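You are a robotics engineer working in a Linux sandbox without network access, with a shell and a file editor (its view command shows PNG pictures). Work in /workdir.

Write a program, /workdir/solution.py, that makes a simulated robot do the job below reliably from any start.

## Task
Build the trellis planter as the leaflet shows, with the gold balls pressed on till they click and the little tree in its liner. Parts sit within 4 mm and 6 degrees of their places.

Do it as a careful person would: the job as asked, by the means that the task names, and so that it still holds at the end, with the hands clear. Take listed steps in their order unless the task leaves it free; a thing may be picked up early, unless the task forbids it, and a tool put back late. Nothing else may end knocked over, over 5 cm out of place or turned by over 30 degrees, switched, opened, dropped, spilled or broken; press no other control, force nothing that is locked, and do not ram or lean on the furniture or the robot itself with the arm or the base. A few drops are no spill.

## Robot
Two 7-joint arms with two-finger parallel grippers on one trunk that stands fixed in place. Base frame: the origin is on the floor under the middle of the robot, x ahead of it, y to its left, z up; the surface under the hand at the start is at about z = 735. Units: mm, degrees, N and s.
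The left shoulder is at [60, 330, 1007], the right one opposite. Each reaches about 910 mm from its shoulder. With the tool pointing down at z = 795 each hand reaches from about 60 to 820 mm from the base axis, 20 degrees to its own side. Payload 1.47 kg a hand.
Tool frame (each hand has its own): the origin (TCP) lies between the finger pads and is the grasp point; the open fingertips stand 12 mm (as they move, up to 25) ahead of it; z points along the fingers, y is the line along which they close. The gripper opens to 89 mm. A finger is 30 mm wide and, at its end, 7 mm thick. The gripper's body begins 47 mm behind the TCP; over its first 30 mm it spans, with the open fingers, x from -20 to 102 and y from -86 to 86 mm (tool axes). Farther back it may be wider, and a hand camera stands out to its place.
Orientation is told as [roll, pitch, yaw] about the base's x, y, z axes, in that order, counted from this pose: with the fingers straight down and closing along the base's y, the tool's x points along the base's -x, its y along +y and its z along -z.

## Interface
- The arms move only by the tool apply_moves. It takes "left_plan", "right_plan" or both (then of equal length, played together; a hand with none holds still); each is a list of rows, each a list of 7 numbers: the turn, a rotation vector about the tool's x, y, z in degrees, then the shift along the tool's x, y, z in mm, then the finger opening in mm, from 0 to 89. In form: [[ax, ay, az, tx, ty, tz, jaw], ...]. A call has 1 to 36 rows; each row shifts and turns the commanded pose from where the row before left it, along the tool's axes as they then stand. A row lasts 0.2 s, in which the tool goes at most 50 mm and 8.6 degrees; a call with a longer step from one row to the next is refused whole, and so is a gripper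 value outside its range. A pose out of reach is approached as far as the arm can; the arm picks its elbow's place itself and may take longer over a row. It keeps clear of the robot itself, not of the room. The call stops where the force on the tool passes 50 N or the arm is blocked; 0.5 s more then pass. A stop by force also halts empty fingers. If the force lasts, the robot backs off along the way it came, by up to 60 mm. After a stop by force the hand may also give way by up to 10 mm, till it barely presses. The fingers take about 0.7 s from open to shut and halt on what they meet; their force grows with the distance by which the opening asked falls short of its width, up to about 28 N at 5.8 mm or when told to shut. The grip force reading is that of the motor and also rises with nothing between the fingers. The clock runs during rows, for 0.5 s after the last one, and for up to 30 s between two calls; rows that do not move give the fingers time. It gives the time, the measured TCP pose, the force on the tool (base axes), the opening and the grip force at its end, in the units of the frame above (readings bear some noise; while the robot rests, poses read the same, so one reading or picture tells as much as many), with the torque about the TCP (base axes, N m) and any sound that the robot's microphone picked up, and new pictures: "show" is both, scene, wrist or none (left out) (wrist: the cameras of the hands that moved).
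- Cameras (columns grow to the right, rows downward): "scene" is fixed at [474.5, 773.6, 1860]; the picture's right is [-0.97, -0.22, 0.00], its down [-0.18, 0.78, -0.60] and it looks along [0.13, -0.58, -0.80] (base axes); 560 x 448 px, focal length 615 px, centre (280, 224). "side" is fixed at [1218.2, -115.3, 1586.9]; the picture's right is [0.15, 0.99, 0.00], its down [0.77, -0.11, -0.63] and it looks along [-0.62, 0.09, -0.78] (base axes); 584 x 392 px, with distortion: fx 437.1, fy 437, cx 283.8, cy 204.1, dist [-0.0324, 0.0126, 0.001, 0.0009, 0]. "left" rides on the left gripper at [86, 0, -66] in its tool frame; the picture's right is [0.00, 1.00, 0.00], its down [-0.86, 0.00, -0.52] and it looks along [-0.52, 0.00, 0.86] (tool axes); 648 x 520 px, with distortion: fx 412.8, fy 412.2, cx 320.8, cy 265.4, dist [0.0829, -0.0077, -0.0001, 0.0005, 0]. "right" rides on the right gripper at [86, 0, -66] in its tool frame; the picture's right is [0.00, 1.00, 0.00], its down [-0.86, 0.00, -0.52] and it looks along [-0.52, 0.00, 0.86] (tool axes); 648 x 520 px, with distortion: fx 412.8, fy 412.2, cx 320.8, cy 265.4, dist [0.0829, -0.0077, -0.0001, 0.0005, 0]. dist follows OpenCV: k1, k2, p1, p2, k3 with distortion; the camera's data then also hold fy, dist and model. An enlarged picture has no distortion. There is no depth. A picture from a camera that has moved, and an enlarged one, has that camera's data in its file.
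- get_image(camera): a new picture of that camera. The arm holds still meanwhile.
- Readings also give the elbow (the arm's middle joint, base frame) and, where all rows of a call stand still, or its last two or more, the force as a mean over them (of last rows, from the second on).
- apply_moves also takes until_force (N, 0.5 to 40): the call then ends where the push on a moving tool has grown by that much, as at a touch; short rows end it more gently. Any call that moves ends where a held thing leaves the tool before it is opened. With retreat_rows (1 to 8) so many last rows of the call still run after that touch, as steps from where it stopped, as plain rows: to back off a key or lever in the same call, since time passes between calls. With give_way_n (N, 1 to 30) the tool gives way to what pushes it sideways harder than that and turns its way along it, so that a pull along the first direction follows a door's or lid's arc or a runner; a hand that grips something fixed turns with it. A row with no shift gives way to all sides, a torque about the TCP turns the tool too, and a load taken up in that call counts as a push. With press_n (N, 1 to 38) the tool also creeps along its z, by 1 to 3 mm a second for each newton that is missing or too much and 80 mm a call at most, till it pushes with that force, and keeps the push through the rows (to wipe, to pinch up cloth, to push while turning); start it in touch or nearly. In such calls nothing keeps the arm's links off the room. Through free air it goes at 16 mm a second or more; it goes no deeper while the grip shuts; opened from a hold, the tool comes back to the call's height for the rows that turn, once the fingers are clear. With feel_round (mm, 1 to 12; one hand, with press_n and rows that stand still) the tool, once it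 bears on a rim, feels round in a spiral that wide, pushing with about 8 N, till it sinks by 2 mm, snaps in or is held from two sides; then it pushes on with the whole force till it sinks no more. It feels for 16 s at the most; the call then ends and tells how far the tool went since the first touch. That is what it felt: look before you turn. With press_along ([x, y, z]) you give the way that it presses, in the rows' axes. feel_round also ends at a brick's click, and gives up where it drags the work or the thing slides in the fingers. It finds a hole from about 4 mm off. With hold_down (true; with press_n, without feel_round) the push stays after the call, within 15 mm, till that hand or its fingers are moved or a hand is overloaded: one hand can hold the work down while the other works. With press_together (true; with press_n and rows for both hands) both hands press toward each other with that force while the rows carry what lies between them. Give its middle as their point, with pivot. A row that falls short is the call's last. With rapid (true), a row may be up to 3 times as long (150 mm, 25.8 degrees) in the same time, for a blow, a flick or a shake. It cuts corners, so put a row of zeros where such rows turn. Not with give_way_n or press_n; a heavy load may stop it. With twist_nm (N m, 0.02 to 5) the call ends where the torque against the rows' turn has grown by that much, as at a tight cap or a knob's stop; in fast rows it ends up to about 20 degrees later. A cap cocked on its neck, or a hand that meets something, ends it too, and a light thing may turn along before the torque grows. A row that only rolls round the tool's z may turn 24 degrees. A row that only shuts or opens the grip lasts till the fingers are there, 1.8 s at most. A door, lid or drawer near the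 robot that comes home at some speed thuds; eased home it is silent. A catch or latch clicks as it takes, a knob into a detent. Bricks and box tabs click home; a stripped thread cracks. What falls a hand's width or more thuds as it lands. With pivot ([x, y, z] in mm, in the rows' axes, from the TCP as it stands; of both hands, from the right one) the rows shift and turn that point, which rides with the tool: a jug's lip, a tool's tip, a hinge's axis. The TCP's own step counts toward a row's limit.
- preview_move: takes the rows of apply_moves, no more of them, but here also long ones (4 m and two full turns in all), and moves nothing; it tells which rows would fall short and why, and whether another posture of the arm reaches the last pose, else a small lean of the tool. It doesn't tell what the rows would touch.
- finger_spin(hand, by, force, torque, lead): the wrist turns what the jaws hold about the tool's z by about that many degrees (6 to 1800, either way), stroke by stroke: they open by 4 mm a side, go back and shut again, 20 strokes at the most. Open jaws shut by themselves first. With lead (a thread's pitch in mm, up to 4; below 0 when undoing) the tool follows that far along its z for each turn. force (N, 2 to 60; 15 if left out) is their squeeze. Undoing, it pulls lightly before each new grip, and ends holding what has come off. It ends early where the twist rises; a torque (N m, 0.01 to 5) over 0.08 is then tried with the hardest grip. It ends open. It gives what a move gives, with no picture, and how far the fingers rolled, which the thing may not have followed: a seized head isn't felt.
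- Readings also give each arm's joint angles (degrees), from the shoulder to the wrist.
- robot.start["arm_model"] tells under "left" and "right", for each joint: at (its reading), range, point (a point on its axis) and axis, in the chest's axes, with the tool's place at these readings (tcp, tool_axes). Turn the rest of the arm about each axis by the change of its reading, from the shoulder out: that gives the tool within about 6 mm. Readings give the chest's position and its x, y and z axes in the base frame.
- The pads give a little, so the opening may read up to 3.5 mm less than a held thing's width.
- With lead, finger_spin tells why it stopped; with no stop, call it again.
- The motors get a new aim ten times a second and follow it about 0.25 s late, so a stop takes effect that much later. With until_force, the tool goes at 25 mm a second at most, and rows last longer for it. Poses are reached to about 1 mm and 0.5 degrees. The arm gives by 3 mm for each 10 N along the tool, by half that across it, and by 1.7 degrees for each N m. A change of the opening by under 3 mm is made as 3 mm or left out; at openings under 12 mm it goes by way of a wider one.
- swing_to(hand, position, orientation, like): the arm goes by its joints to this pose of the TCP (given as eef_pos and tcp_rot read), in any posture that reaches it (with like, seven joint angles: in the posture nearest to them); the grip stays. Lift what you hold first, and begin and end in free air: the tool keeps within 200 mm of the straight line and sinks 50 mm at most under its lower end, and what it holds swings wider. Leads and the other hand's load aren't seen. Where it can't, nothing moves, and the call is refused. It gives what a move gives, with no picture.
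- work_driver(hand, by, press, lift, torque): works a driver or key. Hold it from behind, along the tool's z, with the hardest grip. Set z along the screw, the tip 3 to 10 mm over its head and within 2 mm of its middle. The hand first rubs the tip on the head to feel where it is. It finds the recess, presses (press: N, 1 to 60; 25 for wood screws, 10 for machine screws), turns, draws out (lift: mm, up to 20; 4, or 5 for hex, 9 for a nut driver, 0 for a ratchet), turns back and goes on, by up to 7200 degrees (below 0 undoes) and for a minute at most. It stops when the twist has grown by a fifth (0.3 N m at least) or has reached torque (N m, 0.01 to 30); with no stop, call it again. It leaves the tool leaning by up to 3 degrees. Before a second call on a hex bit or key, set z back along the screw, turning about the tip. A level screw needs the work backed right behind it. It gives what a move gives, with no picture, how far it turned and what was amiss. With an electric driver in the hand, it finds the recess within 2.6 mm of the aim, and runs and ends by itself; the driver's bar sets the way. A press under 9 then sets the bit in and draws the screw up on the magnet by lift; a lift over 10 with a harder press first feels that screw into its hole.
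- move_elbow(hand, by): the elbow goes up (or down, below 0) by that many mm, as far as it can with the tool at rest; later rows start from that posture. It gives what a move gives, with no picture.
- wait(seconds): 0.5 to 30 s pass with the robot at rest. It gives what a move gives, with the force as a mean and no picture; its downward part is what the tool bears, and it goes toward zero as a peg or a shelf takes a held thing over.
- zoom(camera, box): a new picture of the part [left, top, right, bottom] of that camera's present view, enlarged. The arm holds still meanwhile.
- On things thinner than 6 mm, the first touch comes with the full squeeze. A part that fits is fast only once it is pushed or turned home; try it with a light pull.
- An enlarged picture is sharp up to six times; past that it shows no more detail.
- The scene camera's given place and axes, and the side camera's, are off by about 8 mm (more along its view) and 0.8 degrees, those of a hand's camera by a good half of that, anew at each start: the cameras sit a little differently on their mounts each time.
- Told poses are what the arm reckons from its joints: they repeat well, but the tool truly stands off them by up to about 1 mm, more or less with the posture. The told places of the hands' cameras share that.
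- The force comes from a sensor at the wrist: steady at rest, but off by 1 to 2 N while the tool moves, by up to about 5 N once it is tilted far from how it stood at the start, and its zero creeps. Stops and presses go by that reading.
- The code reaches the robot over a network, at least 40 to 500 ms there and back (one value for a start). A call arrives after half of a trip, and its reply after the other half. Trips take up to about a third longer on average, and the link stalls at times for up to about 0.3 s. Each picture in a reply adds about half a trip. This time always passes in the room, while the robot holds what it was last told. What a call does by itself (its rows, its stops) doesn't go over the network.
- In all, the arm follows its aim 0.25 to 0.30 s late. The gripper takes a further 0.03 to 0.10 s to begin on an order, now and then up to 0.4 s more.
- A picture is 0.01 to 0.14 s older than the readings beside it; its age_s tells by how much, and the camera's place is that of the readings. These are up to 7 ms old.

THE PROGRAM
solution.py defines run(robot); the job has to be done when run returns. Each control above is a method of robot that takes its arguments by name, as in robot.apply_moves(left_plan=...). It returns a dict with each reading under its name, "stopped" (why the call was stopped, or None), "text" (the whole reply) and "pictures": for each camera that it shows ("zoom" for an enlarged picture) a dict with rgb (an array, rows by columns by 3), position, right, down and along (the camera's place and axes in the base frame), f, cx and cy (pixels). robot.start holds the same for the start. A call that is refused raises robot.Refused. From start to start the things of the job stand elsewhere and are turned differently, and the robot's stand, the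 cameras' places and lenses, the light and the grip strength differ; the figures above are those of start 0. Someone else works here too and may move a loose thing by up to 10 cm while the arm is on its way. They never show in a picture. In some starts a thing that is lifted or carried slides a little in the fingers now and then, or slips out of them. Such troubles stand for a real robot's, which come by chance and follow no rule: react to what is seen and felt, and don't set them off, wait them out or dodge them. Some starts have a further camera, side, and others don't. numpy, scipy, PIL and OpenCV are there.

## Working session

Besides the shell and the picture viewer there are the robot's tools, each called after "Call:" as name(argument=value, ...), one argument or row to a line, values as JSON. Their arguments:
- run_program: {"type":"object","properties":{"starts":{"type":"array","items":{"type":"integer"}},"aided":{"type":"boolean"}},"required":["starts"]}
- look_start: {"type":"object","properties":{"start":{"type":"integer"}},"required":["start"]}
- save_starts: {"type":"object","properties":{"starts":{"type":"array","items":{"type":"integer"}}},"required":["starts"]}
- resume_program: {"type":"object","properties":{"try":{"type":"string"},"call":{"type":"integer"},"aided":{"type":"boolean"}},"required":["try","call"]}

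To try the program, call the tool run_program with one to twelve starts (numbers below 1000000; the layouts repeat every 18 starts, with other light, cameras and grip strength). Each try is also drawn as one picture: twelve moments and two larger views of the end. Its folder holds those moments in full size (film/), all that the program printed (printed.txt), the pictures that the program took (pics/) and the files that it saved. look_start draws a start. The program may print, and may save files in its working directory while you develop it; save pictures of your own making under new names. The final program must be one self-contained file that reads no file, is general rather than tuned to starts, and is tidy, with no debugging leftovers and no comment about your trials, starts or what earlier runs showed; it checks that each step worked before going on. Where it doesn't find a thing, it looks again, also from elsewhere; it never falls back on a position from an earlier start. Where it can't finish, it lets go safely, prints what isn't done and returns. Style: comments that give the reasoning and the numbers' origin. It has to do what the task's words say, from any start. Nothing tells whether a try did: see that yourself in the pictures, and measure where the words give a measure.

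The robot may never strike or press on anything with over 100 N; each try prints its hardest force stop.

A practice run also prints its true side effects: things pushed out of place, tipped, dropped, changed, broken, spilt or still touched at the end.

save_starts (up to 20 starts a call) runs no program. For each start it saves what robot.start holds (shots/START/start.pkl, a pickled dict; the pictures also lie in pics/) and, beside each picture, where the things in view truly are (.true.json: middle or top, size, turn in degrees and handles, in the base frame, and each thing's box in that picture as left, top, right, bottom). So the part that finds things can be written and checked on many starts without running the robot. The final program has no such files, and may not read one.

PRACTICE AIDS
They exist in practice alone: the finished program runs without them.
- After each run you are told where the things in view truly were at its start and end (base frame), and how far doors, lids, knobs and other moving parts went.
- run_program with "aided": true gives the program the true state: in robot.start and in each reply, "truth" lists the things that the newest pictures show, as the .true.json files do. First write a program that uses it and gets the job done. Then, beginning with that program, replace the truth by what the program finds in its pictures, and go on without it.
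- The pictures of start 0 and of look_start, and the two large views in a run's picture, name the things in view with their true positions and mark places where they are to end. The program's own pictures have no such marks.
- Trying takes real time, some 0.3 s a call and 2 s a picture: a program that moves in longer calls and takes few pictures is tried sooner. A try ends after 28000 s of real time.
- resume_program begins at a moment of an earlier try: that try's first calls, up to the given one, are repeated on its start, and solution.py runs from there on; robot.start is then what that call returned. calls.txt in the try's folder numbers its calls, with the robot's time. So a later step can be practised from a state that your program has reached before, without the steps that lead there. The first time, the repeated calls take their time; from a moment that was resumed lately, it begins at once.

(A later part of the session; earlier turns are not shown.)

```bash
cd /workdir && cat src/50_vision.py src/60_find.py
```

```text
# --------------------------------------------------------------------------
# Seeing: a part's known edges are laid over the pictures and moved till they fit
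# --------------------------------------------------------------------------

def line(a, b, spacing=3.0):
    """Samples (point, direction) along a straight edge, off its very ends."""
    a, b = np.array(a, float), np.array(b, float)
    count = max(int(length(b - a) / spacing), 2)
    return np.c_[np.linspace(a, b, count + 2)[1:-1], np.tile(unit(b - a), (count, 1))]


def ring(middle, radius, count, normal=UP):
    u = unit(np.cross(normal, (0.6, 0.8, 0.01)))
    v = np.cross(normal, u)
    a = np.linspace(0, 2 * np.pi, count, endpoint=False)[:, None]
    return np.c_[middle + radius * (np.cos(a) * u + np.sin(a) * v), np.cos(a) * v - np.sin(a) * u]


def flanks(eye, low, high, spacing):
    """The two outlines of a cone between the circles low and high, each (radius, z)."""
    radius_at_eye = low[0] + (high[0] - low[0]) * (eye[2] - low[1]) / (high[1] - low[1])
    if abs(radius_at_eye) >= length(eye[:2]):
        return np.zeros((0, 6))
    aside = np.degrees(np.arccos(radius_at_eye / length(eye[:2])))
    ends = [(radius, 0, z) for radius, z in (low, high)]
    return np.vstack([line(*carry(spin(heading(eye) + a), ends), spacing) for a in (aside, -aside)])


def horizon(eye, radius, height, count):
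    """The outline of a sphere on the part's axis."""
    toward = eye - height * UP
    share = radius / length(toward)
    return ring(height * UP + toward * share ** 2, radius * np.sqrt(1 - share ** 2), count,
                unit(toward))


def repeated(edges, angles=(0, 90, 180, 270)):
    edges = np.vstack(edges)
    return np.vstack([np.c_[carry(spin(a), edges[:, :3]), carry(spin(a), edges[:, 3:])]
                      for a in angles])


def side(half, z, spacing):
    """One side of a level square round the axis."""
    return line((half, -half, z), (half, half, z), spacing)


GROOVE_HALF, CORE_HALF, TENON_HALF, PIN_RADIUS, FRAME = 3.0, 6.0, 6.7, 3.5, 9.0
CREASES = {
    "board": repeated([line((*BOARD_HALF, 0), (s * BOARD_HALF[0], -s * BOARD_HALF[1], 0), 12)
                       for s in (-1, 1)], (0, 180)),
    "base": repeated([side(BASE_HALF, 0, 5),
                      repeated([side(SOCKET_HALF, 0, 3)]) + [CORNER, CORNER, 0, 0, 0, 0]]),
    "post": repeated(
        [line((POST_HALF, y, TENON), (POST_HALF, y, POST_TOP - 4), 6)
         for y in (-GROOVE_HALF, GROOVE_HALF, POST_HALF)]
        + [line((POST_HALF, s * 4.5, z), (POST_HALF, s * POST_HALF, z), 1.5)
           for s in (-1, 1) for z in (TENON, POST_TOP)]
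        + [line((CORE_HALF, -4, POST_TOP), (CORE_HALF, 4, POST_TOP), 2), side(TENON_HALF, 1.4, 2),
           line((TENON_HALF, TENON_HALF, 1), (TENON_HALF, TENON_HALF, TENON), 3)]),
    "panel": repeated(
        [line((-half, PANEL_FACE, z), (half, PANEL_FACE, z), 5) for half, z in (
            (PANEL_HALF, 0), (PANEL_HALF, PANEL_TOP),
            (PANEL_HALF - FRAME, FRAME - 1), (PANEL_HALF - FRAME, PANEL_TOP - FRAME + 1))]
        + [line((s * x, PANEL_FACE, z), (s * x, PANEL_FACE, PANEL_TOP - z), 5)
           for s in (-1, 1) for x, z in ((PANEL_HALF, 0), (PANEL_HALF - FRAME, FRAME))]
        # Seen edge on, only these short edges tell how far along its own plane it is.
        + [line((x, -1.7, z), (x, 1.7, z), 0.5) for x, z in (
            (PANEL_HALF, 0), (PANEL_HALF, PANEL_TOP))], (0, 180)),
    "rim": repeated([side(half, z, 4) for half in (RIM_HALF, RIM_INNER) for z in (0, RIM_THICK)]
                    + [ring((CORNER, CORNER, RIM_THICK), 4.3, 16)]),
    "ball": ring((0, 0, 0), NECK_RADIUS, 30),
    "liner": np.vstack([ring((0, 0, LINER_TOP - 0.5), LINER_RADIUS - lip, 60) for lip in (0, 1.6)]
                       + [ring((0, 0, 0), LINER_FOOT, 48)]),
    "tree": np.vstack([ring((0, 0, POT_TOP), POT_RADIUS, 60), ring((0, 0, 2), POT_RADIUS - 2, 48)]),
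}
# What hides edges: finer than SOLIDS where that covers grooves or a taper.
OPAQUE = {
    **SOLIDS,
    "post": [box((0, 0, POST_TOP / 2), (CORE_HALF, CORE_HALF, POST_TOP / 2)),
             drum(PIN_RADIUS, POST_TOP, PIN_TOP - 2)]
    + [box((6.75 * a, 6.75 * b, TENON + WALL_TOP / 2), (3.75, 3.75, WALL_TOP / 2))
       for a in (-1, 1) for b in (-1, 1)],
    "liner": [drum(radius, low, LINER_TOP - 0.5)
              for radius, low in ((LINER_FOOT, 0), (LINER_RADIUS, LINER_TOP - 2.5))],
    "ball": [globe(BALL_RADIUS - 0.1, BALL_MIDDLE + 0.7), drum(NECK_RADIUS, 0, 12)],
    "tree": [drum(POT_RADIUS - 2, 2, POT_TOP + 3), drum(POT_RADIUS, POT_TOP - 2, POT_TOP),
             *SOLIDS["tree"][1:]],
}


def edges_of(kind, eye):
    """Edge samples in the part's frame: its creases, and its round outlines as seen from eye."""
    found = [CREASES[kind]]
    if kind == "post":
        found += [flanks(eye, (PIN_RADIUS, POST_TOP), (PIN_RADIUS, PIN_TOP - 4), 2),
                  flanks(eye, (PIN_RADIUS, PIN_TOP - 4), (1.5, PIN_TOP), 1.5)]
    elif kind == "ball":    # it is faceted, and runs into its neck as a cone
        outline = horizon(eye, BALL_RADIUS - 0.1, BALL_MIDDLE + 0.7, 48)
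        found += [flanks(eye, (NECK_RADIUS, 0), (NECK_RADIUS - 0.1, 11), 1.5),
                  outline[outline[:, 2] > 14]]
    elif kind == "liner":
        found += [flanks(eye, (LINER_FOOT, 0), (LINER_RADIUS, LINER_TOP), 5)]
    elif kind == "tree":
        found += [flanks(eye, (POT_RADIUS - 2, 2), (POT_RADIUS, POT_TOP), 5),
                  flanks(eye, (TRUNK_RADIUS, POT_TOP + 15), (TRUNK_RADIUS, POT_TOP + 66), 5),
                  horizon(eye, CROWN_RADIUS, CROWN_MIDDLE, 36)]
    return np.vstack(found)


def hidden(points, eye, solids, margin):
    """Which points the solids, grown by margin, hide from the eye."""
    rays = eye - points + 1e-9
    out = np.zeros(len(points), bool)
    for shape, middle, half in solids:
        start, half = points - middle, half + margin
        enter, leave = np.zeros(len(points)), np.ones(len(points))
        round_axes = {"box": 0, "drum": 2, "globe": 3}[shape]
        if round_axes:
            s, r = start[:, :round_axes], rays[:, :round_axes]
            a, b = (r * r).sum(1), (s * r).sum(1)
            root = np.sqrt(np.maximum(b * b - a * ((s * s).sum(1) - half[0] ** 2), 0))
            enter, leave = np.maximum(enter, (-b - root) / a), np.minimum(leave, (-b + root) / a)
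        for axis in range(round_axes - 3, 0):
            hits = (np.array([[-1], [1]]) * half[axis] - start[:, axis]) / rays[:, axis]
            enter, leave = np.maximum(enter, hits.min(0)), np.minimum(leave, hits.max(0))
        out |= enter < leave
    return out


BOX_CORNERS = np.array(list(itertools.product((-1, 1), repeat=3)))


def finger_solids(opening):
    tip, y = fingertip(opening), opening / 2
    return [box((0, s * (y + out), tip - back), half) for s in (-1, 1) for out, back, half in (
        (3.5, 19, (16, 3.5, 19)), (8, 25, (10, 7, 14)), (14, 55, (15, 12, 21)))]


def ramp(value, low, high):
    return np.clip((value - low) / (high - low), 0, 1).astype(np.float32)


def sample(image, pixels):
    """The image's values at pixels, an array of shape (rows, columns, 2); zero outside."""
    return cv2.remap(image, pixels.astype(np.float32), None, cv2.INTER_LINEAR)


def agreement(grain, pixels, normals):
    """1 where a strong edge runs square to the normal, -1 where it runs along it."""
    grain, nx, ny = sample(grain, pixels), normals[..., 0], normals[..., 1]
    return grain[..., 0] * (nx * nx - ny * ny) + grain[..., 1] * 2 * nx * ny


class View:
    """A picture from a hand camera, with where that hand stood."""

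    def __init__(self, picture, arm):
        self.arm, self.told = arm, shifted(arm.tool, -arm.bias)
        self.fingers = finger_solids(arm.width)
        self.screens = []       # what else is in the way, as (pose, solids)
        self.focal = np.array([picture["f"], picture.get("fy", picture["f"])])
        self.centre = np.array([picture["cx"], picture["cy"]]) - 0.5
        self.distortion = picture.get("dist", np.zeros(5))
        rgb = picture["rgb"].astype(np.float32)
        self.size = np.array(rgb.shape[1::-1])
        self.tone = 16 * np.sqrt(rgb + 8)       # evens out the contrast in light and shade

        # Which way edges run, as a doubled angle, so that light-dark equals dark-light.
        smooth = cv2.GaussianBlur(self.tone, (0, 0), 0.9)
        gx, gy = (cv2.Sobel(smooth, -1, *order, scale=1 / 8) for order in ((1, 0), (0, 1)))
        xx, yy, xy = (gx * gx).sum(2), (gy * gy).sum(2), (gx * gy).sum(2)
        self.grain = np.dstack([xx - yy, 2 * xy]) / (xx + yy + 16)[..., None]

        self.logs = np.log(cv2.GaussianBlur(rgb, (0, 0), 1.2) + 4)

    def colour(self, name):
        """For each pixel: how surely it has that colour, and whether it is clear of the fingers.

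        Channel ratios hold in any light. Each ramp lies between the part's and the board's or table's.
        """
        red, green, blue = (self.logs - self.arm.cast).transpose(2, 0, 1)
        if name == "gold":
            share = ramp(red - blue, 0.8, 1.1) * ramp(red - green, 0.05, 0.15)
        elif name == "zinc":
            share = ramp(red - blue, 0.3, 0.12) * ramp(green - blue, 0.22, 0.12) * ramp(green, 5.2, 4.8)
        else:
            share = ramp(green - red + 0.2 * (green - blue), 0.0, 0.08) * ramp(green - blue, 0.06, 0.14)
            share *= ramp(red - blue, 0.55, 0.4) if name == "sage" else 1
        clear = np.ones_like(share)
        for _, middle, half in self.fingers:
            corners = self.project(carry(self.tool, middle + half * BOX_CORNERS))
            cv2.fillConvexPoly(clear, cv2.convexHull(corners.astype(np.int32)), 0)
        return np.dstack([share * clear, clear])

    @property
    def tool(self):
        return shifted(self.told, self.arm.bias)

    @property
    def pose(self):
        return self.tool @ self.arm.camera

    def project(self, points, camera=None):
        """Pixels of points in the base frame; far outside for what is out of the lens's field."""
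        q = carry(inverse(self.pose if camera is None else camera), points)
        x, y = (np.clip(q[..., i] / np.maximum(q[..., 2], 1e-3), -2, 2) for i in (0, 1))
        k1, k2, p1, p2, k3 = self.distortion
        r = x * x + y * y
        bulge = 1 + r * (k1 + r * (k2 + r * k3))
        return self.centre + self.focal * np.stack(
            [x * bulge + 2 * p1 * x * y + p2 * (r + 2 * x * x),
             y * bulge + 2 * p2 * x * y + p1 * (r + 2 * y * y)], -1)

    def sees(self, points):
        """Which points are in the picture and not behind the robot."""
        pixels = self.project(points)
        seen = ((pixels > 4) & (pixels < self.size - 5)).all(1)
        for T, solids in [(self.tool, self.fingers)] + self.screens:
            back = inverse(T)
            seen &= ~hidden(carry(back, points), carry(back, self.pose[:3, 3]), solids, 0.8)
        return seen

    def mind(self, arm):
        """Note that the other arm, as it stands now, is in the picture."""
        body = arm_spheres(arm, [arm.tool], arm.width)[1][0]
        self.screens = [(arm.tool, finger_solids(arm.width)),
                        (pose(), [("globe", sphere[:3], sphere[3:]) for sphere in body])]

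    def visible_edges(self, kind, T, others):
        eye = self.pose[:3, 3]
        own_eye = carry(inverse(T), eye)
        edges = edges_of(kind, own_eye)
        edges = edges[~hidden(edges[:, :3], own_eye, OPAQUE[kind], -0.3)]
        points = carry(T, edges[:, :3])
        keep = self.sees(points)
        for other in others:
            back = inverse(other.pose)
            keep &= ~hidden(carry(back, points), carry(back, eye), OPAQUE[other.kind], -0.3)
        return edges[keep]

    def trace(self, edges, poses):
        """Pixels and unit normals of edge samples, for one pose or a stack of them."""
        turn = np.swapaxes(poses[..., :3, :3], -1, -2)
        points = edges[:, :3] @ turn + poses[..., None, :3, 3]
        pixels = self.project(points)
        along = unit(self.project(points + 0.2 * edges[:, 3:] @ turn) - pixels)
        return pixels, along[..., ::-1] * [1, -1]

    def nearest_edges(self, pixels, normals, reach):
        """Along each normal, the offset of the best colour step nearby, and whether there is one."""
        steps = np.arange(-reach - 2, reach + 2.1, 0.5)
        across = pixels[:, None] + steps[:, None] * normals[:, None]
        along = (normals[:, ::-1] * [1, -1])[:, None]
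        profile = sum(sample(self.tone, np.clip(across + k * along, 0, self.size - 1))
                      for k in (-1.2, 0, 1.2)) / 3
        slope = 2 * np.linalg.norm(
            ndimage.gaussian_filter1d(profile, 1.5, axis=1, order=1, mode="nearest"), axis=2)
        before, here, after = slope[:, :-2], slope[:, 1:-1], slope[:, 2:]
        merit = ((here >= before) & (here > after)) * np.sqrt(here) * np.exp(-(steps[1:-1] / reach) ** 2)
        best = np.arange(len(pixels)), merit.argmax(1)
        curve = np.minimum(before[best] - 2 * here[best] + after[best], -1e-6)
        offsets = steps[1:-1][best[1]] + 0.25 * (before[best] - after[best]) / curve
        found = (merit[best] > 0) & (here[best] > 2.5)      # noise alone stays under this
        found &= agreement(self.grain, (pixels + offsets[:, None] * normals)[None], normals)[0] > 0.15
        return np.where(found, offsets, 0), found


class Match:
    """Finds a thing's pose in some views, starting from a guess.

    Changes of pose are six numbers: a shift along and a turn about the axes of frame.
    """

    def __init__(self, views, kind, guess, others=(), frame=None):
        self.views, self.kind, self.guess, self.others = views, kind, guess, others
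        self.frame = pose(guess[:3, 3]) if frame is None else frame
        self.change = np.zeros(6)
        self.quality = 0.0      # the share of its visible edges that the pictures confirm
        self.count = 0          # how many edge samples are in view

    def posed(self, changes):
        changes = np.atleast_2d(changes)
        moves = np.tile(np.eye(4), (len(changes), 1, 1))
        moves[:, :3, :3] = Rotation.from_rotvec(changes[:, 3:], degrees=True).as_matrix()
        moves[:, :3, 3] = changes[:, :3]
        return self.frame @ moves @ (inverse(self.frame) @ self.guess)

    @property
    def pose(self):
        return self.posed(self.change)[0]

    def in_sight(self):
        pairs = [(view, view.visible_edges(self.kind, self.pose, self.others)) for view in self.views]
        self.count = sum(len(edges) for _, edges in pairs)
        return [(view, edges) for view, edges in pairs if len(edges)]

    def scan(self, span, step):
        """Try a grid of changes, out to span in each of the six, and keep the best."""
        step = np.broadcast_to(step, 6)
        axes = [np.arange(-int(s / d), int(s / d) + 1) * d for s, d in zip(span, step)]
        changes = self.change + np.array(list(itertools.product(*axes)))
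        poses, total = self.posed(changes), np.zeros(len(changes))
        for view, edges in self.in_sight():
            pixels, normals = view.trace(edges, poses)
            spacing = step[0] * view.focal[0] / length((view.pose - self.pose)[:3, 3])
            grain = cv2.GaussianBlur(view.grain, (0, 0), max(0.4 * spacing, 0.5))
            total += agreement(grain, pixels, normals).sum(1)
        if self.count:
            # Where the pictures leave a direction open, stay with the guess.
            far = (((changes - self.change) / np.maximum(span, 1)) ** 2).sum(1)
            self.change = changes[(total / self.count - 0.02 * far).argmax()]
        return self

    def refine(self, spread, reaches=(5, 3, 2, 2)):
        """Robust least squares on the edges' offsets; spread is how far off the guess may be."""
        prior = 1 / np.maximum(spread, 1e-3) ** 2
        for reach in reaches:
            poses = self.posed(self.change + np.vstack([np.zeros(6), 0.01 * np.eye(6)]))
            slopes, offsets = [np.zeros((0, 6))], [np.zeros(0)]
            for view, edges in self.in_sight():
                pixels, normals = view.trace(edges, poses)
                offset, found = view.nearest_edges(pixels[0], normals[0], reach)
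                slopes.append(((pixels[1:] - pixels[0]) * normals[0]).sum(2).T[found] / 0.01)
                offsets.append(offset[found])
            J, offsets, step = np.vstack(slopes), np.concatenate(offsets), np.zeros(6)
            for scale in np.maximum(0.6 * reach * 0.7 ** np.arange(7), 0.6):
                weights = 1 / (1 + ((offsets - J @ step) / scale) ** 2)
                step = np.linalg.solve(J.T @ (J * weights[:, None]) + np.diag(prior),
                                       J.T @ (weights * offsets) - prior * self.change)
            self.change = self.change + step
            self.quality = (np.abs(offsets - J @ step) < 1.2).sum() / max(self.count, 20)
        return self


# --------------------------------------------------------------------------
# Finding things on the table
# --------------------------------------------------------------------------

CELL = 2.5
FIELD = np.stack(np.meshgrid(np.arange(420, 1000, CELL), np.arange(-740, 740, CELL),
                             indexing="ij"), -1)       # all of the table that the arms can reach
COLOUR = {"ball": "gold", "liner": "zinc", "tree": "green"}     # the rest is painted sage
SAGE = np.array([-0.11, 0, -0.25])      # its usual log ratios to green


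# How each kind can rest: its pose over the support, the height of a telling cross-section,
# and the turn about the vertical after which it looks the same.
RESTS = {
    "base": [(pose((0, 0, BASE_THICK)), BASE_THICK - 1, 90)],
    "tree": [(pose(), POT_TOP - 10, 1), (LYING["tree"], POT_RADIUS, 360)],
    "liner": [(pose(), LINER_TOP - 2, 1), (LYING["liner"], LINER_RADIUS, 360)],
    "rim": [(pose((0, 0, 14)), 20, 90), (pose(), 7, 90)],     # on its rack, or off it
    "panel": [(pose(), PANEL_TOP - 4, 180)],
    "post": [(pose(), POST_TOP - 12, 90)],
    "ball": [(pose(), BALL_MIDDLE, 1), (LYING["ball"], BALL_RADIUS, 360)],
}


def at_height(plane, z):
    return np.dstack([plane, np.full(plane.shape[:2], z)])


def colour_slice(views, colour, z):
    """For each cell of the table at height z: how much of the colour the views show there.

    Only what really is at that height shows in all of them at the same cell.
    """
    total = sum(sample(view.colour(colour), view.project(at_height(FIELD, z))) for view in views)
    return (total[..., 0] / np.maximum(total[..., 1], 2)) ** 2


def candidates(bench, views, kind, support, rest, height, period):
    """Rough poses where the colour has the shape of the part's cross-section, the best first."""
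    patch = np.stack(np.meshgrid(*[np.arange(-60, 61) * CELL] * 2, indexing="ij"), -1)
    colours = colour_slice(views, COLOUR.get(kind, "sage"), support + height)
    yaws, scores = np.arange(0, period, 10), []
    for yaw in yaws:
        inside = Thing(kind, spin(yaw) @ rest).distance(at_height(patch, height)) < 0.3
        around = ndimage.binary_dilation(inside, iterations=5) & ~inside
        scores.append(cv2.filter2D(colours, -1, inside / inside.sum() - around / around.sum()))
    best = np.max(scores, 0)
    peaks = zip(*np.nonzero((best == ndimage.maximum_filter(best, 15)) & (best > 0.1)
                            & (FIELD[..., 0] > bench.front)))
    for i, j in sorted(peaks, key=lambda cell: -best[cell]):
        yaw = yaws[np.argmax([score[i, j] for score in scores])]
        T = pose((*FIELD[i, j], support), (0, 0, yaw)) @ rest
        if not bench.occupied(kind, T):
            yield T, best[i, j]


def locate(bench, views, kind, guess):
    """The fit of a thing that is known to within about 10 mm and 10 degrees."""
    middle = middle_of(kind, guess)
    match = Match([view for view in views if view.sees(middle[None])[0]], kind, guess,
                  list(bench.things), pose(middle))
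    # A panel's height is left alone: its frame would fit almost as well 8 mm higher.
    match.scan((6, 6, 10 * (kind != "panel"), 0, 0, 6), (2, 2, 5, 1, 1, 6))
    if kind == "ball":      # only its small neck tells which way it lies
        match.scan((1.5, 1.5, 0, 0, 0, 60), (1.5, 1.5, 1, 1, 1, 10))
    return match.refine((8, 8, 8, 1, 1, 8), (6, 4, 3, 2, 2))


def find(bench, views, kind, count, support):
    """Add up to count things of a kind, resting at about that height, to the bench."""
    rated = []
    for way in RESTS[kind]:
        for guess, score in itertools.islice(candidates(bench, views, kind, support, *way), count + 6):
            guess = shifted(guess, UP * (bench.support(middle_of(kind, guess)) - support))
            match = locate(bench, views, kind, guess)
            middle = middle_of(kind, match.pose)
            # A lying ball looks much like a standing one, but its middle is 9 mm lower.
            afloat = middle[2] - middle_of(kind, way[0])[2] - bench.support(middle)
            rated.append((match.quality - 0.2 * (kind == "ball" and abs(afloat) > 4.5), match.pose, score, match.count))
    found = []
    for quality, T, score, n in sorted(rated, key=lambda pair: -pair[0]):
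        ok = quality > 0.55 and len(found) < count and not bench.occupied(kind, T)
        DEBUG(kind, ok, quality, T, score, n)
        if ok:
            found.append(bench.add(kind, T))
    return found


def DEBUG(*a): pass


def calibrate(arm, views, guess):
    """Find the camera's true mount and its colour cast from views of the base. Returns the base's pose.

    The told mount is several mm off, and the sockets leave half a millimetre.
    """
    marks = np.array([(k * x, k * y, 0) for x, y in CORNERS for k in (0.8, BASE_HALF / CORNER)])
    seen = []
    for view in views:
        if view.sees(carry(guess, marks)).mean() > 0.7:
            match = Match([view], "base", guess).scan((21, 21, 12, 0, 0, 0), (3, 3, 6, 1, 1, 1))
            if match.refine((20, 20, 20, 2, 2, 5), (10, 6, 3, 2, 2)).quality > 0.7:
                seen.append((view, view.project(carry(match.pose, marks))))
    if len(seen) < 2:
        raise Trouble(f"the {arm.name} hand did not see enough of the base")

    def unpack(x):
        return CAMERA @ pose(x[:3], x[3:6]), levelled(guess) @ pose(x[6:9], (0, 0, x[9]))

    def misfit(x):
        camera, base = unpack(x)
        errors = [(view.project(carry(base, marks), view.tool @ camera) - pixels).ravel()
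                  for view, pixels in seen]
        # The last terms hold what the views leave open near the told mount.
        return np.concatenate(errors + [x[:3] / 8, x[3:6]])

    result = optimize.least_squares(misfit, np.zeros(10))
    DEBUG("cal", len(seen), result)
    arm.camera, base = unpack(result.x)
    paint = np.vstack([sample(view.logs, view.project(carry(base, marks / 2))[None])[0] for view, _ in seen])
    arm.cast = np.median(paint - paint[:, 1:2], axis=0) - SAGE
    return base
```

```bash
cd /workdir && cat src/70_job.py
```

```text
# --------------------------------------------------------------------------
# The job
# --------------------------------------------------------------------------

STANDOFF = 70.0     # the hand looks at a part, and leaves it, from this far
# Where to aim next if a part lands beside its hole, in units of the hole's play.
SEARCH = [(0, 0), (0, 0), (1, 0), (-1, 0), (0, 1), (0, -1), (1, 1), (-1, -1), (1, -1), (-1, 1)]
PLAY = {"post": 1.0, "panel": 1.5, "rim": 2.0, "ball": 1.5, "liner": 3.0, "tree": 2.5}
SHIFTS = (0, 90, -60)   # the table is looked over from other places each time
MISHAPS = 5             # so many are made good in one step of the leaflet


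def in_place(kind, T, goal):
    """Within the task's 4 mm and 6 degrees, less what the cameras may be off."""
    return (length(middle_of(kind, T) - middle_of(kind, goal)) < 3.2 + (kind == "ball")
            and angle(T[:3, 2], goal[:3, 2]) < 5)


class Builder:
    def __init__(self, robot):
        readings = dict(robot.start)
        self.robot = robot
        self.arms = [Arm(robot, name, readings) for name in ("left", "right")]
        self.bench = Bench()
        self.carrying = None        # the plan whose part is in a hand

    @property
    def planner(self):
        return Planner(self.bench, self.arms)

    # ---- Getting to know the table

    def overview(self, arm, shift=0.0):
        """Pictures of this arm's half of the table, from above the tallest part."""
        arm.jaw, views = WIDE_OPEN, []
        for x, y in ((500, 450), (500, 270), (500, 90), (770, 90), (770, 270), (770, 450)):
            x, y = x + shift * np.sign(670 - x) / 2, (y + shift) * arm.side
            goal = arm.within_reach(camera_at((x, y, 1180), 180, 31 + (670 - x) / 8))
            arm.travel(arm.sweep(arm.tool, goal))
            views.append(arm.look())
        arm.travel(arm.sweep(arm.tool, arm.rest))
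        return views

    def views_of_base(self, arm):
        """Pictures of the base with the hand turned and tilted, which tell the camera's mount."""
        views = []
        for turn, tilt, away in ((0, 45, 350), (90, 0, 360), (90, 31, 325), (160, 15, 325)):
            goal = camera_at(self.bench.base.position, 180 - arm.side * turn, tilt)
            goal = arm.within_reach(shifted(goal, -away * (goal @ CAMERA)[:3, 2]))
            arm.travel(arm.sweep(arm.tool, goal))
            views.append(arm.look())
        arm.travel(arm.sweep(arm.tool, arm.rest))
        return views

    def prepare(self):
        """Find the base, calibrate both cameras on it, then find all parts."""
        bench = self.bench
        for arm in self.arms:
            arm.get_ready()
        for shift in SHIFTS:
            halves = [self.overview(arm, shift) for arm in self.arms]
            # Till they are calibrated the two cameras disagree, so each searches alone.
            if any(find(bench, half, "base", 1, bench.table + BOARD_THICK) for half in halves):
                break
        else:
            raise Trouble("the base is nowhere to be seen")
        base = bench.base = bench.all("base")[0]
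        seen = []
        for arm, half in zip(self.arms, halves):
            # At rest, a hand watches the planter from the side and out of the other's way.
            offset = np.array([-300, 400 * arm.side, 330])
            arm.rest = camera_at(base.position + offset, heading(-offset), -35)
            seen.append(calibrate(arm, half + self.views_of_base(arm), base.pose))
        base.pose = shifted(turned(seen[0], turn_between(*seen) / 2, seen[0][:3, 3]),
                            (seen[1] - seen[0])[:3, 3] / 2)
        for arm, T in zip(self.arms, seen):
            arm.bias = base.position - T[:3, 3]

        views = halves[0] + halves[1]
        board = Match(views, "board", pose(base.position - BASE_THICK * UP), [base])
        board.scan((120, 120, 0, 0, 0, 0), 4).refine((5, 5, 0, 0, 0, 2))
        bench.add("board", board.pose)
        bench.table = board.pose[2, 3] - BOARD_THICK
        bench.front = board.pose[0, 3] - BOARD_HALF[0] - 35
        self.take_stock(views)
        for kind in ("post", "panel", "rim"):
            for thing in bench.all(kind):
                bench.add(f"{kind} rack", thing.pose if kind == "panel" else pose(thing.position))

    def take_stock(self, views):
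        """Find all parts that are not accounted for, on table or board, else on the base."""
        bench = self.bench
        for support in (bench.table + 7, bench.base.position[2]):
            for kind in (kind for kind in RESTS if kind in SEATS):
                missing = len(SEATS[kind]) - len(bench.all(kind))
                if missing:
                    find(bench, views, kind, missing, support)

    def follow_base(self, views):
        """Check where the base is. If it was moved, what is built on it went along."""
        bench, base = self.bench, self.bench.base
        rough = candidates(Bench(), views, "base", base.position[2] - BASE_THICK, *RESTS["base"][0])
        for T in itertools.chain([base.pose], (T for T, _ in itertools.islice(rough, 3))):
            turn = wrapped(heading(T[:3, 0]) - heading(base.pose[:3, 0]), 90)
            guess = shifted(base.pose @ spin(turn), (T - base.pose)[:3, 3])
            built = [Thing(thing.kind, guess @ thing.seat) for thing in bench.built()]
            match = Match(views, "base", guess, built).scan((8, 8, 0, 0, 0, 6), 2)
            if match.refine((5, 5, 0, 0, 0, 3)).quality > 0.55:
                NOTE("base", match.quality, match.change)
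                # A smaller change is within the error of these far views.
                if np.abs(carry(match.pose - base.pose, [(x, y, 0) for x, y in CORNERS])).max() > 3.5:
                    base.pose = match.pose
                    for thing in bench.built():
                        thing.pose = base.pose @ thing.seat
                return

    def survey(self, kind, shift):
        """Look the whole table over. A part of this kind may also have landed in a seat."""
        bench = self.bench
        views = [view for arm in self.arms for view in self.overview(arm, shift)]
        bench.things = bench.others(*(thing for kind in SEATS for thing in bench.loose(kind)))
        self.follow_base(views)
        for seat in bench.free_seats(kind):
            goal = bench.base.pose @ seat
            match = locate(bench, views, kind, goal)
            DEBUG("seat " + kind, match.quality > 0.6, match.quality, match.pose, 0, match.count)
            if match.quality > 0.6:
                bench.add(kind, match.pose).seat = seat if in_place(kind, match.pose, goal) else None
        self.take_stock(views)

    # ---- Looking at the work

    def park(self, arm):
        if not arm.rests:
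            arm.travel(self.bench.route(arm, arm.rest))
        if arm.jaw < WIDE_OPEN:
            arm.set_jaw(WIDE_OPEN)

    def make_way(self, arm):
        """Bring the other arm to its rest, and return it."""
        other = next(other for other in self.arms if other is not arm)
        self.park(other)
        return other

    def begin(self, arm):
        """Give this arm the table to itself, and a posture in which it reaches all of it."""
        self.make_way(arm)
        if arm.wound_up:
            if not arm.rests:
                arm.follow(self.bench.route(arm, arm.ready))
            arm.get_ready()

    def both_views(self, arm, thing, T):
        """What the working hand and the resting hand see of the thing at T."""
        bench, base, watcher = self.bench, self.bench.base, self.make_way(arm)
        points = np.vstack([carry(T, part_spheres(thing.kind)[:, :3]),
                            carry(base.pose, [(x, y, 0) for x, y in CORNERS])])
        around = np.vstack([points + step for step in 35 * np.vstack([np.eye(3), -np.eye(3)])])
        views = [arm.look(), watcher.look(around)]
        views[1].mind(arm)
        # Half a metre away, the resting arm's small errors count: line its picture up on the base.
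        match = Match(views[1:], "base", base.pose, bench.others(base, thing))
        match.scan((5, 5, 0, 0, 0, 0), 1).refine((3, 3, 1, 0, 0, 0.2))
        NOTE("watch", match, views[1])
        if match.quality > 0.5:
            views[1].told = base.pose @ inverse(match.pose) @ views[1].told
        elif match.quality < 0.35 and match.count > 45:
            raise Trouble("the base is no longer where it was")
        return views

    def gauge(self, plan):
        """Measure how the part sits in the hand. Returns the correction, in mm plus degrees."""
        arm, kind = plan.arm, plan.thing.kind
        self.check_grip(plan)
        views = self.both_views(arm, plan.thing, arm.tool @ plan.held)
        guess = arm.tool @ plan.held
        # With y along the closing line: between flat pads a part slides in x and, mostly, in z,
        # and turns about y. Only a ball can roll about x as well.
        frame = pose(carry(guess, plan.grip.point), (0, 0, heading(arm.tool[:3, 1]) - 90))
        usual = (4.5, 1.5, 30, 0, 4, 0), (1.5, 1.5, 1.5, 1, 2, 1)
        wide = (((6, 0, 18, 24, 24, 0), (3, 1, 3, 6, 6, 1)) if kind == "ball"
                else ((12, 0, 30, 0, 45, 0), 3))
        matches = []
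        for span, step in (usual, wide):
            match = Match(views, kind, guess, self.bench.others(plan.thing), frame)
            matches.append(match.scan(span, step).refine((3, 2, 8, 3, 4, 2)))
            NOTE("gauge", match, views)
            if match.quality > 0.58:
                break
        match = max(matches, key=lambda match: match.quality - 0.002 * length(match.change))
        if match.quality < 0.4:
            raise Trouble(f"the {kind} is not to be seen in the hand")
        plan.held = inverse(arm.tool) @ match.pose
        return length((match.pose - guess)[:3, 3]) + angle(match.pose[:3, 2], guess[:3, 2])

    def check_grip(self, plan):
        # The pads give by up to 3.5 mm, and the crown is lumpy.
        slack = 12 if plan.grip.width > 40 else min(4, 0.7 * plan.grip.width)
        if not -slack < plan.arm.width - plan.grip.width < slack + 3:
            raise Slipped(f"the fingers read {plan.arm.width} mm, which is no {plan.thing.kind}")

    # ---- Handling a part

    def take(self, plan):
        """Look at the part from close by, grip it and lift it."""
        arm, thing, bench = plan.arm, plan.thing, self.bench
        self.begin(arm)
        arm.jaw = plan.grip.opening
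        arm.travel(bench.route(arm, arm.within_reach(shifted(plan.pick, plan.way_in * STANDOFF))))
        view = arm.look()
        match = Match([view], thing.kind, thing.pose, bench.others(thing),
                      pose(carry(thing.pose, plan.grip.point)))
        match.scan((6, 6, 0, 0, 0, 0), 1.5).refine((3, 3, 0.2, 0.2, 0.2, 5))
        NOTE("pre", match, [view])
        if match.quality < 0.42:
            raise Trouble(f"the {thing.kind} is no longer where it was")
        thing.pose = match.pose
        arm.travel([shifted(plan.pick, plan.way_in * 48)])
        if thing.kind == "rim" and plan.nudged:
            self.slide_over(plan)
        arm.go(plan.pick, step=5, until_force=6)
        if length((plan.pick - arm.tool)[:3, 3]) > 3:
            raise Trouble(f"the fingers met something on their way to the {thing.kind}")
        arm.set_jaw(0)
        self.check_grip(plan)
        self.carrying = plan
        arm.travel(plan.lift, step=12 if thing.lies else 6)
        self.check_grip(plan)

    def slide_over(self, plan):
        """Pinch the rim with the very fingertips, and slide it till they can get past its rack."""
        arm = plan.arm
        lowest = carry(plan.pick, [(x, 0, fingertip(plan.grip.width)) for x in (-15, 15)])[:, 2].min()
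        up = UP * (plan.thing.position[2] + 2.5 - lowest)
        pinch = shifted(plan.thing.pose @ plan.grip.pose, up)
        arm.follow([shifted(pinch, 15 * plan.way_in), pinch], step=5, until_force=6)
        arm.set_jaw(0)
        self.check_grip(plan)
        arm.go(shifted(plan.pick, up), step=3)
        arm.set_jaw(plan.grip.opening)

    def above(self, plan, height, aside=(0, 0), turn=(0, 0, 0)):
        """The tool's pose with the part this far above its goal."""
        return plan.goal @ pose((*aside, height), turn) @ inverse(plan.held)

    def gap(self, plan):
        """How far the part still is above its goal."""
        return (plan.arm.tool @ plan.held - plan.goal)[2, 3]

    def line_up(self, plan):
        """Bring the part over its goal, till the pictures show it where it is thought to be."""
        arm = plan.arm
        for _ in range(3):
            if arm.strain(self.above(plan, plan.entry)) == np.inf:      # it has turned in the hand
                self.planner.choose_turn(plan, plan.goal)
            hover = arm.within_reach(self.above(plan, plan.entry + HOVER))
            arm.travel(self.bench.route(arm, hover, (plan.thing, plan.held)))
            if self.gauge(plan) < 5:
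                return

    def enter(self, plan, aside):
        """Lower the part gently into the mouth of its seat. Tells whether it went in."""
        arm, mouth = plan.arm, plan.entry
        if plan.thing.kind == "panel" and mouth:
            # The grooves leave 1 mm a side. Tipped by 4 degrees, one corner dips in well inside
            # its groove and is slid home; that leaves all the play to the other corner.
            path = [self.above(plan, mouth + height, aside + (x, 0), (0, tip, 0))
                    for x, height, tip in ((-2, 12, 4), (-2, 7, 4), (-2, 0.5, 4), (1.3, 0, 4),
                                           (1.3, -7, 4), (0, -14, 0))]
        else:
            path = [self.above(plan, mouth + height, aside) for height in (8, 3, -7)]
        # Two short steps down, each mending the last one's miss, take up the joints' slack.
        for T in path[:2]:
            arm.go(T, step=4, until_force=4)
        arm.follow(path[2:], step=1.2, until_force=4)
        return self.gap(plan) < mouth - 5 - 5 * (plan.thing.kind == "panel")

    def lower(self, plan):
        """Lower the part till it bears. Tells whether that is at its goal."""
        arm = plan.arm
        for force in (4, 9):        # the second is for a part that only rubs
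            if self.gap(plan) > 12:
                arm.go(self.above(plan, 7), step=5, until_force=force + 1)
            if self.gap(plan) < 12:
                arm.go(self.above(plan, -6), step=1.5, until_force=force)
            # A ball first rests on its catch, 2 mm up.
            if self.gap(plan) < 2.5 + 2 * (plan.thing.kind == "ball"):
                return self.gap(plan) > -4.5        # else it has met nothing
        return False

    def insert(self, plan):
        arm, kind = plan.arm, plan.thing.kind
        for step in SEARCH:
            self.line_up(plan)
            entered = not plan.entry or self.enter(plan, PLAY[kind] * np.array(step))
            NOTE("entered", entered, self.gap(plan))
            if entered and self.lower(plan):
                NOTE("lowered", True, self.gap(plan))
                return
            arm.go(shifted(arm.tool, UP * (plan.entry + HOVER - self.gap(plan))), step=6)
        raise Trouble(f"the {kind} does not go in")

    def press_home(self, ball):
        """Press a ball down with the shut fingertips. In a grip it would slide at about 20 N."""
        arm, top = self.planner.pressing_pose(ball)
        self.begin(arm)
        arm.set_jaw(0)
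        arm.travel(self.bench.route(arm, shifted(top, 12 * UP)))
        for force in (28, 38):      # push fits take up to 24 N
            arm.heard = ""
            # The arm gives 0.7 mm for each newton, so the aim lies well below the ball's top.
            arm.go(shifted(top, -force * UP), step=1.6, until_force=force)
            NOTE("press", arm.heard, (arm.tool - top)[:3, 3])
            ball.clicked = "snap" in arm.heard or "click" in arm.heard
            arm.travel([shifted(top, 12 * UP)], step=6)
            if ball.clicked:
                return
        # It may have clicked earlier. On its catch it would stand 2 mm proud.
        match = self.sighting(arm, ball, self.bench.base.pose @ ball.seat)
        ball.clicked = match.quality > 0.4 and match.change[2] < 1.2
        if not ball.clicked:
            raise Trouble("a ball does not click")

    def let_go(self, plan):
        arm = plan.arm
        arm.set_jaw(plan.grip.release)
        self.carrying = None
        arm.travel([shifted(arm.tool, plan.way_out * 40),
                    arm.within_reach(shifted(arm.tool, plan.way_out * STANDOFF))], step=12)

    def sighting(self, arm, thing, T):
        """The fit, in both hands' pictures, of a thing that should be at T."""
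        views = self.both_views(arm, thing, T)
        frame = shifted(T, middle_of(thing.kind, T) - T[:3, 3])
        match = Match(views, thing.kind, T, self.bench.others(thing), frame)
        along = 0 if thing.kind == "panel" else 3       # its grooves hide its ends, and hold them
        match.scan((along, 3, 6, 0, 0, 0), 1.5).refine((along, 3, 3, 1, 1, 3))
        NOTE("inspect", match, views)
        return match

    def move(self, plan):
        """Bring a part to its goal, and check in the pictures that it stays there."""
        NOTE("plan", plan, None)
        thing = plan.thing
        self.take(plan)
        self.insert(plan)
        self.let_go(plan)
        match = self.sighting(plan.arm, thing, plan.goal)
        if match.quality < 0.4 or not in_place(thing.kind, match.pose, plan.goal):
            raise Trouble(f"the {thing.kind} is not where it was put")
        thing.pose = plan.goal if plan.entry else match.pose
        if plan.entry:
            thing.seat = inverse(self.bench.base.pose) @ plan.goal

    # ---- The whole

    def put_back(self, plan):
        """Lower the carried part to where it was taken from, and open the hand there."""
        arm = plan.arm
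        arm.follow(self.bench.route(arm, plan.lift[-1], (plan.thing, plan.held)))
        arm.follow(plan.lift[::-1] + [plan.pick], step=3, until_force=5)

    def clear_hands(self):
        """Put back what is held, and draw both hands out to their rest."""
        plan, self.carrying = self.carrying, None
        if plan:
            try:
                self.check_grip(plan)
                self.put_back(plan)
            except Slipped:
                pass
        for arm in self.arms:
            if not arm.rests:
                if arm.jaw == 0:
                    arm.set_jaw(min(max(arm.width, 3) + 10, WIDE_OPEN))
                arm.go(arm.within_reach(arm.tool @ pose((0, 0, -40))), step=12)
            self.park(arm)

    def unpressed(self):
        return [ball for ball in self.bench.all("ball") if ball.seat is not None and not ball.clicked]

    def advance(self, kind):
        """Do the next thing that this step of the leaflet needs."""
        if self.unpressed():
            self.press_home(self.unpressed()[0])
        elif self.bench.loose(kind):
            self.move(self.planner.next_plan(kind))
        else:
            raise Trouble(f"no loose {kind} is to be seen")

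    def fit_all(self, kind):
        """One step of the leaflet. After a mishap the table is looked over anew."""
        mishaps = 0
        for moves in itertools.count():
            if not self.bench.free_seats(kind) and not self.unpressed():
                return
            if moves > 3 * len(SEATS[kind]) + 2 * mishaps:      # stopover, seat and press for each
                raise Trouble(f"the work on the {kind} makes no headway")
            try:
                self.advance(kind)
            except Trouble as trouble:
                NOTE("trouble", trouble, None)
                mishaps += 1
                if mishaps > MISHAPS:
                    raise
                print(f"Looking again, as {trouble}.")
                self.clear_hands()
                self.survey(kind, SHIFTS[(mishaps - 1) % len(SHIFTS)])

    def left_to_do(self):
        left = [f"{len(self.bench.free_seats(kind))} x {kind} not built in"
                for kind in SEATS if self.bench.free_seats(kind)]
        return left + ["a ball not pressed home"] * len(self.unpressed())


def NOTE(*a): pass


def run(robot):
    builder = Builder(robot)
    try:
        builder.prepare()
        for kind in SEATS:
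            builder.fit_all(kind)
    except (Trouble, robot.Refused) as trouble:
        print(f"Stopping, as {trouble}.")
    try:
        builder.clear_hands()
    except (Trouble, robot.Refused) as trouble:
        print(f"The hands are not back at rest, as {trouble}.")
    left = builder.left_to_do()
    print(f"Not done: {', '.join(left)}." if left else "The planter is built.")
```

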